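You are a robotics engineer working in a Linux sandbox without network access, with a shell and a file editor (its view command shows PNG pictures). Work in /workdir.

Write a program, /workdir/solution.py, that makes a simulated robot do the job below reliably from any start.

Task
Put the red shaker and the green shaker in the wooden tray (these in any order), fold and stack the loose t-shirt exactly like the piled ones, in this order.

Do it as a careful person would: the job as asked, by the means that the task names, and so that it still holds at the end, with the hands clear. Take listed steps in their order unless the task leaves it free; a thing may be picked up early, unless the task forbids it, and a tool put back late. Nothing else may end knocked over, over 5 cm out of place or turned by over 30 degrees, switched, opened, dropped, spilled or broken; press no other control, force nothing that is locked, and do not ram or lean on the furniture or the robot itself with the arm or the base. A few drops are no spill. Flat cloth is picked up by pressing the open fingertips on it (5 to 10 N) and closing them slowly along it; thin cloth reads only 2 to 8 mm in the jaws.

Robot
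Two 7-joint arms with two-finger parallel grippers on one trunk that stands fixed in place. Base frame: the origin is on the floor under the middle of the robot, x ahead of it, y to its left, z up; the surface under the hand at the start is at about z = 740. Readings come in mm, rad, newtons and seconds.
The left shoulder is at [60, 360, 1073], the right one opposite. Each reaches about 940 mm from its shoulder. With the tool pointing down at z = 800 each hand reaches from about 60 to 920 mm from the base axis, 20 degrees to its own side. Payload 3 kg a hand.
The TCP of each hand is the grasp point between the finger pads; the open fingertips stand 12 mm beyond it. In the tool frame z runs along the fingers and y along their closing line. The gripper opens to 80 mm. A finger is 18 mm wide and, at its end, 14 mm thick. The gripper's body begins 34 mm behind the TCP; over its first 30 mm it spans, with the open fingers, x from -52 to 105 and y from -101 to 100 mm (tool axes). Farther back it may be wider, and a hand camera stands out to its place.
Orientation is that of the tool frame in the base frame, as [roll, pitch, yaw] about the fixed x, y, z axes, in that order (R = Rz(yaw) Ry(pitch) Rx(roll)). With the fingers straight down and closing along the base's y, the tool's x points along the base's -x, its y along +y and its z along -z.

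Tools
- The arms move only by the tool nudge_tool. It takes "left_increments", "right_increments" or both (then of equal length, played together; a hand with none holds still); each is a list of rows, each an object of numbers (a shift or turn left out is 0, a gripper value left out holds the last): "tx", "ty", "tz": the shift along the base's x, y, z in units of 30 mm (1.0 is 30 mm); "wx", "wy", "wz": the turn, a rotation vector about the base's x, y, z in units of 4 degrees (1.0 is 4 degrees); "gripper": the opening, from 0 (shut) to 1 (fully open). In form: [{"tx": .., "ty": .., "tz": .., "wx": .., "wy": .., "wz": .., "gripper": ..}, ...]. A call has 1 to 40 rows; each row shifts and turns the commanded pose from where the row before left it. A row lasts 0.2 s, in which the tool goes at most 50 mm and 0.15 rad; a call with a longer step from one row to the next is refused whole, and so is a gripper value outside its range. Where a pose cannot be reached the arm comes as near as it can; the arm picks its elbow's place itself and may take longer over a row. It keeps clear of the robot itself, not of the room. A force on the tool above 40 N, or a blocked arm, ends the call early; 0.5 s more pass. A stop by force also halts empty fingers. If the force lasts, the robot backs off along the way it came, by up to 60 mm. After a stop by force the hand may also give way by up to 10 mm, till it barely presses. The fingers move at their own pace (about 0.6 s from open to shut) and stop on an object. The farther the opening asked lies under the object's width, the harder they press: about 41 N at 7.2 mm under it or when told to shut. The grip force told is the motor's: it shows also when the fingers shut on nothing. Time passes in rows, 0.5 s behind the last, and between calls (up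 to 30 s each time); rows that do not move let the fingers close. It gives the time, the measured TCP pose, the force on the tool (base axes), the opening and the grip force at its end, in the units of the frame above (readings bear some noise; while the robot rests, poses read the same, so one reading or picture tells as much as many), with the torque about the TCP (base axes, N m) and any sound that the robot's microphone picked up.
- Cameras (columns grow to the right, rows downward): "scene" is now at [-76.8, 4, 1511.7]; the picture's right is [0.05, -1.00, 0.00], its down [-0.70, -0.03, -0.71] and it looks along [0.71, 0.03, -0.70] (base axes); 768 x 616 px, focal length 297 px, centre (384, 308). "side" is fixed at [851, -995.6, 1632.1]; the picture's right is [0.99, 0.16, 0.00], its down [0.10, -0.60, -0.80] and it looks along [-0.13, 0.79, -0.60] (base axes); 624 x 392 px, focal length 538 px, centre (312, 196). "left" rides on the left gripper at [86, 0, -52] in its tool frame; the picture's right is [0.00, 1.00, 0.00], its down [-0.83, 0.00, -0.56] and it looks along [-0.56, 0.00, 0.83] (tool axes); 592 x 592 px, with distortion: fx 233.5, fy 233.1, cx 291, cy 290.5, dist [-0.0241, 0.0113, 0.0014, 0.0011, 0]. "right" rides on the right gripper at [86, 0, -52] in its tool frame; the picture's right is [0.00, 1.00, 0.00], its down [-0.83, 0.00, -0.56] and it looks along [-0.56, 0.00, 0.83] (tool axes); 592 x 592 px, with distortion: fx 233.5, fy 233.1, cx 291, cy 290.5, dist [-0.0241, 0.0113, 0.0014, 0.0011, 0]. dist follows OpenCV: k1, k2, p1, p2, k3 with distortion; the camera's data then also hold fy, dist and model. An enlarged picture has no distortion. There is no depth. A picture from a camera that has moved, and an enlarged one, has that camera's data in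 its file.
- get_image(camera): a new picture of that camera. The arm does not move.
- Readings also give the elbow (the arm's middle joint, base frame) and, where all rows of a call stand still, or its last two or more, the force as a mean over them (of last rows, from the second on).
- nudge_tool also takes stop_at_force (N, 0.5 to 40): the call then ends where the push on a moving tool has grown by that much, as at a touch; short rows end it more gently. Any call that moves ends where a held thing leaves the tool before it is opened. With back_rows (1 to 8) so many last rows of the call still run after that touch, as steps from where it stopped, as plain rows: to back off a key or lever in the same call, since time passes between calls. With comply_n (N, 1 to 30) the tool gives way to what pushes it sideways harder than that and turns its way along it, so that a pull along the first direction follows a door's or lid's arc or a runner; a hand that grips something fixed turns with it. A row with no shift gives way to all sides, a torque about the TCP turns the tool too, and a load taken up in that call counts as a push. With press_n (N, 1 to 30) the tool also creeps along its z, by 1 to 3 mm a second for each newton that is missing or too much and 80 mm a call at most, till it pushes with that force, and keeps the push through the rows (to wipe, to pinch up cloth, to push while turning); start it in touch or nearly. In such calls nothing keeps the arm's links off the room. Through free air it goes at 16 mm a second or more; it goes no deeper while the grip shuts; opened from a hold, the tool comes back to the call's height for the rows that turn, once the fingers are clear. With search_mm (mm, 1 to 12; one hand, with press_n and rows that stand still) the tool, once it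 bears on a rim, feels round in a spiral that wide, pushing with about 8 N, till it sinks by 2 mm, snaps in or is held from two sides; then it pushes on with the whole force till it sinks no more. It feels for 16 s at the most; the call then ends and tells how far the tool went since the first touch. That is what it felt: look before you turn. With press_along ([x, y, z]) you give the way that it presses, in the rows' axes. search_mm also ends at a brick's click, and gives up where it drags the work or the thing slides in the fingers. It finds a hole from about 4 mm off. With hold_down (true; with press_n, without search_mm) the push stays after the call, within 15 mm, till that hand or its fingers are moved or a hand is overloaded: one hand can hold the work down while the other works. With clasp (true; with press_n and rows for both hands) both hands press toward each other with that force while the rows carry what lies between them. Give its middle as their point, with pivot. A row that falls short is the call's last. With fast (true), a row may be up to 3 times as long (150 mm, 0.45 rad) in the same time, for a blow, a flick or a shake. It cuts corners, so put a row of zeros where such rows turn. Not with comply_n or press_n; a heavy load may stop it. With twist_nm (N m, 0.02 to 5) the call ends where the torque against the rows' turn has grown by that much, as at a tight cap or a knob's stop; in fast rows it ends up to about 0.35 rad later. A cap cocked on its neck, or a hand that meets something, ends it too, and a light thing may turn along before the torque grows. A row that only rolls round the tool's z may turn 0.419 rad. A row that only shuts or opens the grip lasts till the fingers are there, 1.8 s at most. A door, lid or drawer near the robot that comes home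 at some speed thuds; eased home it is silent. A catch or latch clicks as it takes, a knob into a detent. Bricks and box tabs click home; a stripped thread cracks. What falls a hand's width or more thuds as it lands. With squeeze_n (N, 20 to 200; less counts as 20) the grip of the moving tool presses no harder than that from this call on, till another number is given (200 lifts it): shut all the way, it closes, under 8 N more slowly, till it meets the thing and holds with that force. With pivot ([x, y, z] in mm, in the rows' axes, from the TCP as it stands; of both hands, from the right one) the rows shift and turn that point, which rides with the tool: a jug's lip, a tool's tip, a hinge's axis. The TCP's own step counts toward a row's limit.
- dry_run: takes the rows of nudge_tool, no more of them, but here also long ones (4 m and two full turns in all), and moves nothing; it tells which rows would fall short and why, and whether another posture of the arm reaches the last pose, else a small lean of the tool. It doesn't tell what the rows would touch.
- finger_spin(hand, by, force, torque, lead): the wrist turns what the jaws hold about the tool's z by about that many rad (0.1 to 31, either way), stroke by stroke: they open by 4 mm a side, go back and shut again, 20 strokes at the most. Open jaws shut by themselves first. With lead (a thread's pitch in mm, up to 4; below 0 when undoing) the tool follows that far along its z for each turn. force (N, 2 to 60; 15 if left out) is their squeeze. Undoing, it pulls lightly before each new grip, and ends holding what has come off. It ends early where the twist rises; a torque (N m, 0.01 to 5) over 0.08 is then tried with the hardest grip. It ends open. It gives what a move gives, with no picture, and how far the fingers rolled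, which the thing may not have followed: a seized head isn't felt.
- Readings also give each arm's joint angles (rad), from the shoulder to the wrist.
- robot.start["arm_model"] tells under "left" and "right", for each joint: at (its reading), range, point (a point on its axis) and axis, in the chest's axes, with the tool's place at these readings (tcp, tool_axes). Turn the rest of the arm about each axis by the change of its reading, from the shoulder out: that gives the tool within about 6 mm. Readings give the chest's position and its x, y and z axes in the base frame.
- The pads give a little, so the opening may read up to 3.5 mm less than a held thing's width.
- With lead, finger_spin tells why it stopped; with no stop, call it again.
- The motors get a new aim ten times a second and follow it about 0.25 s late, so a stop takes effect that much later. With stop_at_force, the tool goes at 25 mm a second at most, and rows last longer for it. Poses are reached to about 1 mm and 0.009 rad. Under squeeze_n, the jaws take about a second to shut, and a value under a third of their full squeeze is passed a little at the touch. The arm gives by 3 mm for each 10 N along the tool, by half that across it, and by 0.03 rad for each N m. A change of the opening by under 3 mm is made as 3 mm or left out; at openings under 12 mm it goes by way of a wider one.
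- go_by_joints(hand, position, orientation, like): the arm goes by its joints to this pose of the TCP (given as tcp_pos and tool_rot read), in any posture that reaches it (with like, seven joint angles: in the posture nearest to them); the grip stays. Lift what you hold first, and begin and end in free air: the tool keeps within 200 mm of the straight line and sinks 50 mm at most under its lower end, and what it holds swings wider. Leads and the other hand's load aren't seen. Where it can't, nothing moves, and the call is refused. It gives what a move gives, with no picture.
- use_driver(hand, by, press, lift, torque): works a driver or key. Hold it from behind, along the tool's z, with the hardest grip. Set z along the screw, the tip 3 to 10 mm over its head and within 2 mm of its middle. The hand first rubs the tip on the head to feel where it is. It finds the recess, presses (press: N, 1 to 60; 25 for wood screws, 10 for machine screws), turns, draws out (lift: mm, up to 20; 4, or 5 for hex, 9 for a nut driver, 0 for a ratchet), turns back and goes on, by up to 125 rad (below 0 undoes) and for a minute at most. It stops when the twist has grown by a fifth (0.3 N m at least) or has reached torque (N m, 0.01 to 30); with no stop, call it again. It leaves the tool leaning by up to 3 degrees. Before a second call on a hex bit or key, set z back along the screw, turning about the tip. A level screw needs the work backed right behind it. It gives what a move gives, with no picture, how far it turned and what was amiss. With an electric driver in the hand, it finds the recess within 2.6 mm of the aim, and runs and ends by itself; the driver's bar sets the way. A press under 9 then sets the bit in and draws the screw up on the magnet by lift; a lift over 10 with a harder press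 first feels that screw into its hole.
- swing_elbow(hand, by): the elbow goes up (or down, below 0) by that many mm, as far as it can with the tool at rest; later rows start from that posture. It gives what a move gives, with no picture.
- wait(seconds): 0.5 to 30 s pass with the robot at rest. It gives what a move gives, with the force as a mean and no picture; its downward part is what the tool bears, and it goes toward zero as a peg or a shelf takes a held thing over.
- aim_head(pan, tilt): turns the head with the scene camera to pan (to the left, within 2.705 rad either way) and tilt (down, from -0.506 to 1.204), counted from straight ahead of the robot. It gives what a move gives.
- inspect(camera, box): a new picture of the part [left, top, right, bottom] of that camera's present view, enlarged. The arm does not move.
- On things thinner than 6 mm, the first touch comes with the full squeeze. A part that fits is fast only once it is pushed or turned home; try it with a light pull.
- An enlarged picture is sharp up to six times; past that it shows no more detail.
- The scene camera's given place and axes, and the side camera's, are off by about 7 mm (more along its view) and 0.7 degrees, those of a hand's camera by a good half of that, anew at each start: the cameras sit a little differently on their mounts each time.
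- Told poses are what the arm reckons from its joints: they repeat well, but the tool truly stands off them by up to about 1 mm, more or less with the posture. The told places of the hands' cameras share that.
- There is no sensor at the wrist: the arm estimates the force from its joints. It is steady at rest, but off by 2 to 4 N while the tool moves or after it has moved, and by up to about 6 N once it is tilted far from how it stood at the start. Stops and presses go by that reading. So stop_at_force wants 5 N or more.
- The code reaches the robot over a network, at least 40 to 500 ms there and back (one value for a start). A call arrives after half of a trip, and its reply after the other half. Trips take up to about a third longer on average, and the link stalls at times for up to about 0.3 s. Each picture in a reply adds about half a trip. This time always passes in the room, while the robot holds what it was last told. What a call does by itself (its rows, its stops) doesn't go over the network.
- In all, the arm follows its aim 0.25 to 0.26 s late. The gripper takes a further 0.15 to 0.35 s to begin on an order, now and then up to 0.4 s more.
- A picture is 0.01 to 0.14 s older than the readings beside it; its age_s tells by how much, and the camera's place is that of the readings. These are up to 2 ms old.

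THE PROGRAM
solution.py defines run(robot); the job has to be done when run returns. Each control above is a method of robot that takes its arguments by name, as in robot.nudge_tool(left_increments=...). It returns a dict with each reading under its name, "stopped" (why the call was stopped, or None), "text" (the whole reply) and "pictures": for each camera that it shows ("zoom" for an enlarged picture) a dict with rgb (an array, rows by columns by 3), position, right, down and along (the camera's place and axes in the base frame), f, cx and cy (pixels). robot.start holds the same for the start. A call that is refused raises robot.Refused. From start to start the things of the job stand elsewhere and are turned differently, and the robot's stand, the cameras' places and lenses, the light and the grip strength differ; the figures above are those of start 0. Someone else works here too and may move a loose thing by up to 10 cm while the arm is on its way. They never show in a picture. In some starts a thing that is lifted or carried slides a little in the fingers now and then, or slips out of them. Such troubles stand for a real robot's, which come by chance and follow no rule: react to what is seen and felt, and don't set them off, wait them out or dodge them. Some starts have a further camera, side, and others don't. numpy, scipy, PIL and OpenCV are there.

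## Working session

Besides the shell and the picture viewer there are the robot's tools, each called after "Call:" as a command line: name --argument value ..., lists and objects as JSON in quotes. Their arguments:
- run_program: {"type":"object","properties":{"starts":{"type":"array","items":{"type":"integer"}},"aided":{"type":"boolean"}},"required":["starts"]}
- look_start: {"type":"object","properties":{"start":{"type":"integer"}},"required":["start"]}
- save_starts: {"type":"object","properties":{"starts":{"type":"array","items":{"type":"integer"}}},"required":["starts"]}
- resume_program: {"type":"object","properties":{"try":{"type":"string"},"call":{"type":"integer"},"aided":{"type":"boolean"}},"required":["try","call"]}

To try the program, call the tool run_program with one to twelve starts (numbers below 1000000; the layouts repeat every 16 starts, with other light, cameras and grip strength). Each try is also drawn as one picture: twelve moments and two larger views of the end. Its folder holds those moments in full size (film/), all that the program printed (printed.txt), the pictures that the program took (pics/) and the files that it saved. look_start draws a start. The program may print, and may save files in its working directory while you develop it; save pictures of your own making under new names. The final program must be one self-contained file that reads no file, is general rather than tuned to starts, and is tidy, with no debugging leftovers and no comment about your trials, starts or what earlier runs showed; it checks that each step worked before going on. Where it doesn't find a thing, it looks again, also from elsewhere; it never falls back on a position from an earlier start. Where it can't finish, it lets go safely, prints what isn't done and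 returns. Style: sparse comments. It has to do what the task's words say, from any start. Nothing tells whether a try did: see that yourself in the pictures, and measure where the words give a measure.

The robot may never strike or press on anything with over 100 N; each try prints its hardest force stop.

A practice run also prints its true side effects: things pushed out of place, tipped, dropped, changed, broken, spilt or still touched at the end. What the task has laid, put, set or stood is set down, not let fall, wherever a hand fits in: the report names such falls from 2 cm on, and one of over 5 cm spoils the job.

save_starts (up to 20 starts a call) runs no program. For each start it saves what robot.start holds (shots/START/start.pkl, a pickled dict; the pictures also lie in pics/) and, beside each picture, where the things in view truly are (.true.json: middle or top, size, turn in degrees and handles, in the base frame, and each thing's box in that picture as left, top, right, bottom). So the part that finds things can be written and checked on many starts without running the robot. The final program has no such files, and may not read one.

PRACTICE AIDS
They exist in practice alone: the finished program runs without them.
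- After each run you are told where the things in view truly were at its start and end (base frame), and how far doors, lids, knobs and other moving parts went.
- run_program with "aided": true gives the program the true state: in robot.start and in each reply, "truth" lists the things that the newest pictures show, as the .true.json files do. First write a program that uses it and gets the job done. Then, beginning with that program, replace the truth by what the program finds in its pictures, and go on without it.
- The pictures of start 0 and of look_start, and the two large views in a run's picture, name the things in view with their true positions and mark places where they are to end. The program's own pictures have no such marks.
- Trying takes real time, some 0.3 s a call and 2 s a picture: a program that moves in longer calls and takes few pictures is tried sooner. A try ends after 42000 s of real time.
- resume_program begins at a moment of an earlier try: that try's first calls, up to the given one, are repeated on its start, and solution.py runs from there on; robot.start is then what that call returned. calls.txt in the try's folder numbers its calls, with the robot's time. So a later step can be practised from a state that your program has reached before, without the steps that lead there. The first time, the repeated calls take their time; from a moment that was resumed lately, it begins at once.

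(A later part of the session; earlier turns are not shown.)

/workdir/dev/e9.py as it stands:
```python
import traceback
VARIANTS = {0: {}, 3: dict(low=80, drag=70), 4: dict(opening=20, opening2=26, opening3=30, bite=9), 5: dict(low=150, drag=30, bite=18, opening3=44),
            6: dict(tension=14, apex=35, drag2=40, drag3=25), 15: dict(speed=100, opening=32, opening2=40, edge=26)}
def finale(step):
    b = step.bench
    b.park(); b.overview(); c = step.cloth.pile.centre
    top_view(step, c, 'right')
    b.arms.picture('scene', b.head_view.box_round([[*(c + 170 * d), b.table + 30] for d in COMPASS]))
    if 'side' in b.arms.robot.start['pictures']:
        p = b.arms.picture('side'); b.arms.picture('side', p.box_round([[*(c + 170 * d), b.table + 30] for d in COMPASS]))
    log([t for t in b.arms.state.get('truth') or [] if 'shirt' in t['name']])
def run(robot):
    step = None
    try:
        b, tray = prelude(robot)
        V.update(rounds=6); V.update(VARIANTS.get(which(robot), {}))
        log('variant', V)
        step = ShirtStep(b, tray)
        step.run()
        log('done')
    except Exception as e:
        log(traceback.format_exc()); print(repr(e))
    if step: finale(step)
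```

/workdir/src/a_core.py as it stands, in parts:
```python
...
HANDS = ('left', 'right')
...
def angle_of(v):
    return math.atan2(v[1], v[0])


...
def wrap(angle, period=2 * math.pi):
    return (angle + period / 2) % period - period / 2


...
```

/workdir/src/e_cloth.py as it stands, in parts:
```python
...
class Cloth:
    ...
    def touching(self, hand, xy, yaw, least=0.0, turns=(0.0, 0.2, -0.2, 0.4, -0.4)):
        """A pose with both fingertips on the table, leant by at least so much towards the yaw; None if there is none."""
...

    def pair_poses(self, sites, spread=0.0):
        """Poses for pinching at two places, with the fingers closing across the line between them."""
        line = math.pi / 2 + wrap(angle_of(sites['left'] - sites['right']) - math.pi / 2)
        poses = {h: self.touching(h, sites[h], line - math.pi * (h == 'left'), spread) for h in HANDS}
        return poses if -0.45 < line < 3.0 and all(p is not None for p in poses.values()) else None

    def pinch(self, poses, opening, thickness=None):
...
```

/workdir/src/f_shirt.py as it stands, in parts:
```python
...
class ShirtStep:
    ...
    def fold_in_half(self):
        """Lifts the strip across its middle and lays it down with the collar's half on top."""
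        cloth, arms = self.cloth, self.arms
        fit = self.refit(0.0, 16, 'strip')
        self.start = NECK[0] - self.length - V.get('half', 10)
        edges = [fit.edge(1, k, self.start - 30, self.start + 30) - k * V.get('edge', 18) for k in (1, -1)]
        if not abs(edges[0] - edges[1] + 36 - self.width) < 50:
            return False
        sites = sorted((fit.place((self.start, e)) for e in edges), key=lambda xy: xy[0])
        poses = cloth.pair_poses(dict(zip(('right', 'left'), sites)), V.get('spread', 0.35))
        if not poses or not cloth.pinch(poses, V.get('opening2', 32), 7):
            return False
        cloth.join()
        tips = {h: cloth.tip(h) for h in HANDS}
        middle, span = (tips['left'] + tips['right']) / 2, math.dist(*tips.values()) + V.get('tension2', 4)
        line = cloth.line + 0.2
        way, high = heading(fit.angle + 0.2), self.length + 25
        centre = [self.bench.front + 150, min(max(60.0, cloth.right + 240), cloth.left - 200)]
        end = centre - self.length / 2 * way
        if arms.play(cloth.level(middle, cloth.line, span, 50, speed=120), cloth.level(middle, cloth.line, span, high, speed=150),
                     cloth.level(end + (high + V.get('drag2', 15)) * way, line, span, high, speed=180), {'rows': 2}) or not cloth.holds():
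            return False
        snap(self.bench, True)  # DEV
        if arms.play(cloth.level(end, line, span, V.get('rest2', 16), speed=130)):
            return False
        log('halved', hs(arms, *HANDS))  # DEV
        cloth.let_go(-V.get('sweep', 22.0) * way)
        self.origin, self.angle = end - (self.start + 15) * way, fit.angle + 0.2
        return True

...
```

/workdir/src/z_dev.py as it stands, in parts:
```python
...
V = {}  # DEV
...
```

View /workdir/shots/4/pics/000_scene.png

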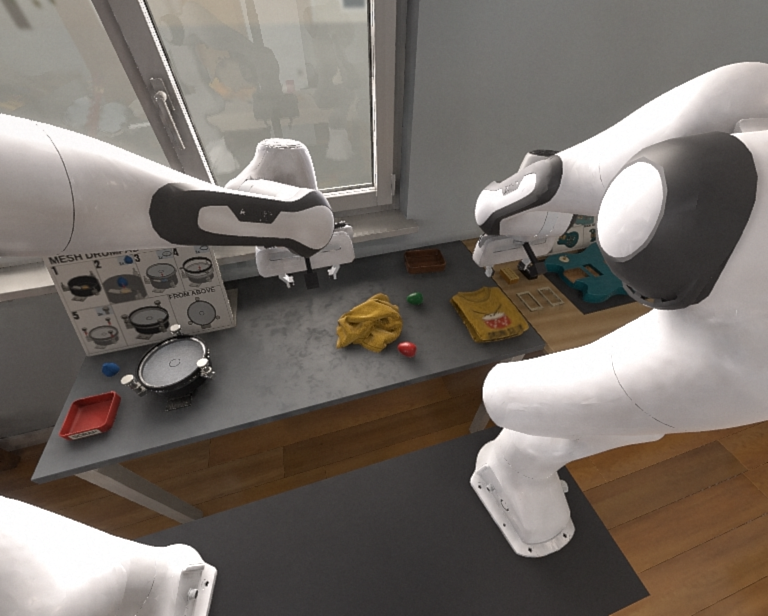

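```bash
cd /workdir && python3 - <<'E'
import re
p='src/e_cloth.py'; s=open(p).read()
s=s.replace('''    def pair_poses(self, sites, spread=0.0):
        """Poses for pinching at two places, with the fingers closing across the line between them."""
        line = math.pi / 2 + wrap(angle_of(sites['left'] - sites['right']) - math.pi / 2)
        poses = {h: self.touching(h, sites[h], line - math.pi * (h == 'left'), spread) for h in HANDS}
        return poses if -0.45 < line < 3.0 and all(p is not None for p in poses.values()) else None
''','''    def pair_poses(self, sites):
        """Poses for pinching at two places, with the fingers closing across the line between them."""
        line = math.pi / 2 + wrap(angle_of(sites['left'] - sites['right']) - math.pi / 2)
        close = math.dist(*sites.values()) < 250
        for leans in ((0.35, 0.35), (0.25, 0.4), (0.4, 0.25), (0.1, 0.4)) if close else ((0.0, 0.0),):
            poses = {h: self.touching(h, sites[h], line - math.pi * (h == 'left'), lean) for h, lean in zip(HANDS, leans)}
            if -0.45 < line < 3.0 and all(p is not None for p in poses.values()):
                return poses
        return None
''')
open(p,'w').write(s)
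p='src/f_shirt.py'; s=open(p).read()
s=s.replace("cloth.pair_poses(dict(zip(('right', 'left'), sites)), V.get('spread', 0.35))","cloth.pair_poses(dict(zip(('right', 'left'), sites)))")
open(p,'w').write(s)
E
dev/build.sh dev/xlib.py dev/e9.py; timeout 550 python3 dev/mock.py 4 2>&1 | tail -32 | cut -c1-220;  timeout 550 python3 dev/mock.py 13 10 0 2>&1 | cut -c1-300
```

```text
[88.6|19] hanging clean True print 0  holds [[398.19676379630795, -83.30048205788613], [14.694161429483584, -82.33883504598724]] beyond 2.300378546630731
[92.9|19]   !! {'left hits': (0, array([383.  ,  48.75, 761.2 ,  -1.57,   0.  ,  -0.  ]))}
[98.8|20] fit any score 1044 origin [ 462.77 -349.79] angle 90 matched 0.63 area 114
[98.8|20] side 1 [0.6 0.5 0. ]
[98.8|20] side -1 [1. 1. 1.]
[101.8|20] travel left [560.72 148.52 912.2   -1.57  -0.    -0.  ] [ 0.4  -0.02  0.    2.13  0.    1.1  -1.17]  [0. 0. 0. 0. 0. 0.]
[104.8|20] travel right [ 559.91 -445.44  912.2     1.57    0.      0.  ] [-0.17 -0.13  0.    2.21  0.    1.1  -1.74]  [ 0.  0.  0.  0. -0. -0.]
[106.9|20] down l[561.  39. 757.] o26.0 f0 F[0. 0. 0.] r[ 560. -335.  757.] o26.0 f0 F[0. 0. 0.]
[108.8|20] shut l[561.  39. 757.] o3.0 f0 F[0. 0. 0.] r[ 560. -335.  757.] o3.0 f0 F[0. 0. 0.] dz [np.float64(5.0), np.float64(5.0)]
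[113.2|20] stretched 373.9568286783985 -> 383.95682867839855 l[ 681.   49. 1116.] o3.0 f0 F[0. 0. 0.] r[ 681. -334. 1116.] o3.0 f0 F[0. 0. 0.]
[113.5|20] fit hanging score 1580 origin [1021.01 -349.35] angle 90 matched 1.00 area 111
[113.5|20] hanging clean True print 502 [-81.95 259.48] holds [[398.6151444666065, -83.31120577247638], [14.659547981999491, -82.33846895159316]] beyond 2.582041409828086
[120.0|20] laid l[660.  49. 764.] o3.0 f0 F[0. 0. 0.] r[ 660. -334.  764.] o3.0 f0 F[0. 0. 0.]
[120.0|20]   !! {'left hits': (0, array([659.63,  48.98, 764.2 ,  -1.57,   0.  ,  -0.  ]))}
[126.3|20] fit strip score 1210 origin [ 568.11 -349.24] angle 90 matched 0.99 area 77
[129.3|20] travel right [ 568.27 -138.31 1030.      0.41    0.      0.  ] [ 0.41  0.02  0.    2.11  0.    1.1  -0.  ]  [ 0.  0.  0.  0.  0. -0.]
[133.5|20] travel right [ 330. -600. 1120.    0.    0.    0.] [-0.73 -0.6   0.    2.5   0.    1.1  -0.73]  [0. 0. 0. 0. 0. 0.]
[136.5|20] travel left [644.07 -40.61 913.35  -2.74  -0.2   -0.17] [ 0.6   0.51  0.    1.42  0.    1.1  -2.14]  [ 0.  0.  0.  0. -0. -0.]
[139.5|20] travel right [ 490.33 -262.6   913.59   -0.      0.4    -0.  ] [ 0.22 -0.34  0.    2.34  0.    1.1   0.22]  [ 0.  0.  0.  0.  0. -0.]
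[141.6|20] down l[ 644. -151.  761.] o32.0 f0 F[0. 0. 0.] r[ 490. -153.  762.] o32.0 f0 F[0. 0. 0.]
[143.5|20] shut l[ 644. -151.  761.] o3.0 f0 F[0. 0. 0.] r[ 490. -153.  762.] o3.0 f0 F[0. 0. 0.] dz [np.float64(8.0), np.float64(8.0)]
[152.1|20] halved l[ 600. -142.  770.] o3.0 f0 F[0. 0. 0.] r[ 445. -174.  770.] o3.0 f0 F[0. 0. 0.]
[159.0|20] fit packet score 797 origin [ 558.72 -371.44] angle 102 matched 0.98 area 39
[162.0|20] travel right [ 495.99  -64.12 1030.      0.6     0.      0.  ] [ 0.6  -0.07  0.    2.17  0.    1.1  -0.  ]  [0. 0. 0. 0. 0. 0.]
[166.2|20] travel right [ 330. -600. 1120.    0.    0.    0.] [-0.73 -0.6   0.    2.5   0.    1.1  -0.73]  [0. 0. 0. 0. 0. 0.]
[166.2|20] fold edge 207.31246267895432 0.09554918283559033
[169.2|20] travel right [ 514.76 -156.58  912.2     3.34   -0.     -0.  ] [ 0.42 -0.16  0.    2.22  0.    1.1  -2.92]  [0. 0. 0. 0. 0. 0.]
[171.1|20] down r[ 515. -157.  763.] o40.0 f0 F[0. 0. 0.]
[173.0|20] shut r[ 515. -157.  763.] o3.0 f0 F[0. 0. 0.] dz [np.float64(11.0)]
[180.3|20] over pile r[ 646. -554. 1026.] o3.0 f0 F[0. 0. 0.]
[184.4|21] on pile [ 411.28 -556.2 ] r[ 411. -556.  800.] o3.0 f0 F[0. 0. 0.]

13 ok t 186 6 []
10 ok t 186 6 []
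0 ok t 187 6 []
```

Call:
run_program --starts '[0,3,4,5,6,15]' --aided true

```text
start 0: the program ran to its end; ended at 365 s after 158 calls; force stops 0; side effects: none; picture: runs/010_start0/film.png
truly, at the start (base frame, mm): red shaker middle [539.0, -12.0, 760.0], turned 141.0 degrees; shaker tray top [905.0, -132.0, 745.0], turned -62.0 degrees; green shaker middle [770.0, -20.0, 760.0], turned 61.0 degrees; yellow t-shirt middle [730.0, 176.0, 766.0], its own corners (two of the hem, then the upper outer ends) [[747.0, 167.0, 741.0], [721.0, 229.0, 741.0], [704.0, 268.0, 745.0], [786.0, 95.0, 741.0]], the middle of its top edge [745.0, 290.0, 741.0], 24% lying open; folded yellow t-shirt middle [599.0, -230.0, 771.0], turned -94.0 degrees; folded yellow t-shirt middle [609.0, -231.0, 750.0], turned -97.0 degrees; pickup ring middle [625.0, -435.0, 744.0], turned -90.0 degrees; tension nut middle [599.0, 599.0, 818.0], turned -90.0 degrees
truly, at the end (base frame, mm): red shaker middle [892.0, -145.0, 764.0], turned -94.0 degrees; shaker tray top [903.0, -133.0, 745.0], turned -63.0 degrees; green shaker middle [912.0, -105.0, 764.0], turned 110.0 degrees; yellow t-shirt middle [613.0, 190.0, 745.0], its own corners (two of the hem, then the upper outer ends) [[764.0, -13.0, 742.0], [495.0, -57.0, 744.0], [607.0, 266.0, 748.0], [801.0, 314.0, 741.0]], the middle of its top edge [571.0, 379.0, 742.0], 83% lying open; tension nut middle [599.0, 599.0, 818.0], turned -90.0 degrees
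truly, parts that move: second window handle turns from 0 (shut) to 90 (open) degrees: 0 at the start, 0 to 0 on the way, 0 at the end
Trouble('the t-shirt could not be folded')

start 3: the program ran to its end; ended at 365 s after 167 calls; force stops 0; side effects: none; picture: runs/010_start3/film.png
truly, at the start (base frame, mm): red shaker middle [497.0, -142.0, 760.0], turned 154.0 degrees; shaker tray top [827.0, -291.0, 745.0], turned -76.0 degrees; green shaker middle [594.0, -185.0, 760.0], turned 96.0 degrees; yellow t-shirt middle [594.0, -24.0, 766.0], its own corners (two of the hem, then the upper outer ends) [[611.0, -33.0, 741.0], [582.0, 28.0, 741.0], [563.0, 65.0, 745.0], [653.0, -103.0, 741.0]], the middle of its top edge [603.0, 90.0, 741.0], 24% lying open; folded yellow t-shirt middle [546.0, -404.0, 771.0], turned -89.0 degrees; tension nut middle [549.0, 449.0, 818.0], turned -90.0 degrees; folded yellow t-shirt middle [556.0, -400.0, 750.0], turned -91.0 degrees; drum hoop middle [610.0, 535.0, 806.0], turned -90.0 degrees; pickup ring middle [575.0, -585.0, 744.0], turned -90.0 degrees; mesh head middle [599.0, 535.0, 800.0], turned -90.0 degrees
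truly, at the end (base frame, mm): red shaker middle [803.0, -285.0, 764.0], turned -110.0 degrees; shaker tray top [827.0, -291.0, 745.0], turned -76.0 degrees; green shaker middle [848.0, -315.0, 764.0], turned -60.0 degrees; yellow t-shirt middle [534.0, -2.0, 748.0], its own corners (two of the hem, then the upper outer ends) [[458.0, 205.0, 752.0], [559.0, 71.0, 750.0], [458.0, -242.0, 760.0], [719.0, 122.0, 744.0]], the middle of its top edge [626.0, -122.0, 742.0], 60% lying open; tension nut middle [549.0, 449.0, 818.0], turned -90.0 degrees; drum hoop middle [610.0, 535.0, 806.0], turned -90.0 degrees; mesh head middle [599.0, 535.0, 800.0], turned -90.0 degrees; scrap tray middle [524.0, 735.0, 755.0], turned -90.0 degrees; pickup ring middle [575.0, -585.0, 744.0], turned -90.0 degrees
truly, parts that move: second window handle turns from 0 (shut) to 90 (open) degrees: 0 at the start, 0 to 0 on the way, 0 at the end
Trouble('the t-shirt could not be folded')

start 4: the program ran to its end; ended at 127 s after 62 calls; force stops 0; side effects: none; picture: runs/010_start4/film.png
truly, at the start (base frame, mm): red shaker middle [440.0, -247.0, 760.0], turned 49.0 degrees; shaker tray top [828.0, -458.0, 745.0], turned -97.0 degrees; green shaker middle [636.0, -346.0, 760.0], turned 76.0 degrees; yellow t-shirt middle [580.0, -176.0, 766.0], its own corners (two of the hem, then the upper outer ends) [[599.0, -180.0, 741.0], [555.0, -129.0, 741.0], [527.0, -98.0, 745.0], [659.0, -236.0, 741.0]], the middle of its top edge [558.0, -63.0, 741.0], 24% lying open; folded yellow t-shirt middle [506.0, -555.0, 771.0], turned -89.0 degrees; folded yellow t-shirt middle [516.0, -551.0, 750.0], turned -92.0 degrees; pickup ring middle [525.0, -735.0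, 744.0], turned -90.0 degrees; tension nut middle [499.0, 299.0, 818.0], turned -90.0 degrees; gold pickup middle [660.0, -735.0, 752.0], turned -90.0 degrees; pickup ring middle [525.0, -820.0, 744.0], turned -90.0 degrees
truly, at the end (base frame, mm): red shaker middle [820.0, -432.0, 764.0], turned 65.0 degrees; shaker tray top [828.0, -458.0, 745.0], turned -97.0 degrees; green shaker middle [843.0, -476.0, 764.0], turned 73.0 degrees; yellow t-shirt middle [580.0, -176.0, 766.0], its own corners (two of the hem, then the upper outer ends) [[599.0, -180.0, 741.0], [555.0, -129.0, 741.0], [527.0, -98.0, 745.0], [659.0, -236.0, 741.0]], the middle of its top edge [558.0, -63.0, 741.0], 24% lying open; folded yellow t-shirt middle [506.0, -555.0, 771.0], turned -89.0 degrees; folded yellow t-shirt middle [516.0, -551.0, 750.0], turned -92.0 degrees; scrap tray middle [474.0, 585.0, 755.0], turned -90.0 degrees; pickup ring middle [525.0, -735.0, 744.0], turned -90.0 degrees; gold pickup middle [660.0, -735.0, 752.0], turned -90.0 degrees; drum hoop middle [560.0, 385.0, 806.0], turned -90.0 degrees; wooden tray middle [828.0, -458.0, 757.0], turned -97.0 degrees; mesh head middle [549.0, 385.0, 800.0], turned -90.0 degrees
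Trouble('the print of the piled shirts was not seen')

start 5: the program ran to its end; ended at 365 s after 159 calls; force stops 0; side effects: none; picture: runs/010_start5/film.png
truly, at the start (base frame, mm): red shaker middle [553.0, 179.0, 760.0], turned 110.0 degrees; shaker tray top [850.0, -93.0, 745.0], turned -96.0 degrees; green shaker middle [665.0, 40.0, 760.0], turned -125.0 degrees; yellow t-shirt middle [692.0, 272.0, 766.0], its own corners (two of the hem, then the upper outer ends) [[707.0, 261.0, 741.0], [689.0, 325.0, 741.0], [678.0, 365.0, 745.0], [737.0, 183.0, 741.0]], the middle of its top edge [721.0, 383.0, 741.0], 24% lying open; folded yellow t-shirt middle [599.0, -139.0, 771.0], turned -90.0 degrees; folded yellow t-shirt middle [609.0, -136.0, 750.0], turned -93.0 degrees; tension nut middle [599.0, 698.0, 818.0], turned -90.0 degrees; pickup ring middle [625.0, -335.0, 744.0], turned -90.0 degrees; wooden tray middle [850.0, -93.0, 757.0], turned -96.0 degrees; drum hoop middle [660.0, 785.0, 806.0], turned -90.0 degrees; mesh head middle [649.0, 785.0, 800.0], turned -90.0 degrees
truly, at the end (base frame, mm): red shaker middle [840.0, -119.0, 764.0], turned -65.0 degrees; shaker tray top [850.0, -93.0, 745.0], turned -96.0 degrees; green shaker middle [875.0, -74.0, 764.0], turned -42.0 degrees; yellow t-shirt middle [595.0, 268.0, 745.0], its own corners (two of the hem, then the upper outer ends) [[466.0, 15.0, 742.0], [722.0, 69.0, 742.0], [796.0, 404.0, 742.0], [601.0, 333.0, 756.0]], the middle of its top edge [544.0, 462.0, 742.0], 80% lying open; tension nut middle [599.0, 698.0, 818.0], turned -90.0 degrees
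Trouble('the t-shirt could not be folded')

start 6: the program ran to its end; ended at 331 s after 149 calls; force stops 0; side effects: none; picture: runs/010_start6/film.png
truly, at the start (base frame, mm): red shaker middle [771.0, 68.0, 760.0], turned 60.0 degrees; shaker tray top [897.0, -81.0, 745.0], turned -123.0 degrees; green shaker middle [571.0, 43.0, 760.0], turned 69.0 degrees; yellow t-shirt middle [722.0, 197.0, 766.0], its own corners (two of the hem, then the upper outer ends) [[740.0, 190.0, 741.0], [706.0, 248.0, 741.0], [684.0, 284.0, 745.0], [788.0, 123.0, 741.0]], the middle of its top edge [722.0, 312.0, 741.0], 24% lying open; folded yellow t-shirt middle [599.0, -158.0, 771.0], turned -85.0 degrees; folded yellow t-shirt middle [611.0, -151.0, 750.0], turned -88.0 degrees; pickup ring middle [625.0, -335.0, 744.0], turned -90.0 degrees; pickup ring middle [625.0, -420.0, 744.0], turned -90.0 degrees; gold pickup middle [760.0, -335.0, 752.0], turned -90.0 degrees
truly, at the end (base frame, mm): red shaker middle [873.0, -116.0, 764.0], turned 131.0 degrees; shaker tray top [896.0, -81.0, 745.0], turned -124.0 degrees; green shaker middle [902.0, -69.0, 764.0], turned -77.0 degrees; yellow t-shirt middle [618.0, -149.0, 795.0], its own corners (two of the hem, then the upper outer ends) [[693.0, -178.0, 783.0], [685.0, -198.0, 788.0], [721.0, -215.0, 784.0], [695.0, -37.0, 741.0]], the middle of its top edge [697.0, -119.0, 783.0], 29% lying open; tension nut middle [599.0, 698.0, 818.0], turned -90.0 degrees

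start 15: the program ran to its end; ended at 392 s after 182 calls; force stops 0; side effects: none; picture: runs/010_start15/film.png
truly, at the start (base frame, mm): red shaker middle [491.0, -185.0, 760.0], turned -65.0 degrees; shaker tray top [801.0, -275.0, 745.0], turned -95.0 degrees; green shaker middle [412.0, -153.0, 760.0], turned 4.0 degrees; yellow t-shirt middle [540.0, 32.0, 766.0], its own corners (two of the hem, then the upper outer ends) [[558.0, 26.0, 741.0], [521.0, 82.0, 741.0], [497.0, 116.0, 745.0], [610.0, -38.0, 741.0]], the middle of its top edge [533.0, 146.0, 741.0], 24% lying open; folded yellow t-shirt middle [451.0, -403.0, 771.0], turned -84.0 degrees; folded yellow t-shirt middle [463.0, -394.0, 750.0], turned -87.0 degrees; gold pickup middle [610.0, -585.0, 752.0], turned -90.0 degrees; wooden tray middle [801.0, -275.0, 757.0], turned -95.0 degrees; pickup ring middle [475.0, -585.0, 744.0], turned -90.0 degrees; tension nut middle [449.0, 449.0, 818.0], turned -90.0 degrees
truly, at the end (base frame, mm): red shaker middle [793.0, -241.0, 764.0], turned 70.0 degrees; shaker tray top [801.0, -275.0, 745.0], turned -95.0 degrees; green shaker middle [787.0, -297.0, 764.0], turned 75.0 degrees; yellow t-shirt middle [434.0, -394.0, 800.0], its own corners (two of the hem, then the upper outer ends) [[487.0, -395.0, 824.0], [487.0, -417.0, 805.0], [472.0, -402.0, 821.0], [483.0, -327.0, 793.0]], the middle of its top edge [530.0, -391.0, 785.0], 26% lying open; tension nut middle [449.0, 449.0, 818.0], turned -90.0 degrees; drum hoop middle [510.0, 535.0, 806.0], turned -90.0 degrees; mesh head middle [499.0, 535.0, 800.0], turned -90.0 degrees; pickup ring middle [475.0, -585.0, 744.0], turned -90.0 degrees; scrap tray middle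 [424.0, 735.0, 755.0], turned -90.0 degrees; pickup ring middle [475.0, -670.0, 744.0], turned -90.0 degrees; folded yellow t-shirt middle [450.0, -403.0, 771.0], turned -84.0 degrees; folded yellow t-shirt middle [463.0, -394.0, 750.0], turned -87.0 degrees
truly, parts that move: second window handle turns from 0 (shut) to 90 (open) degrees: 0 at the start, 0 to 0 on the way, 0 at the end
```

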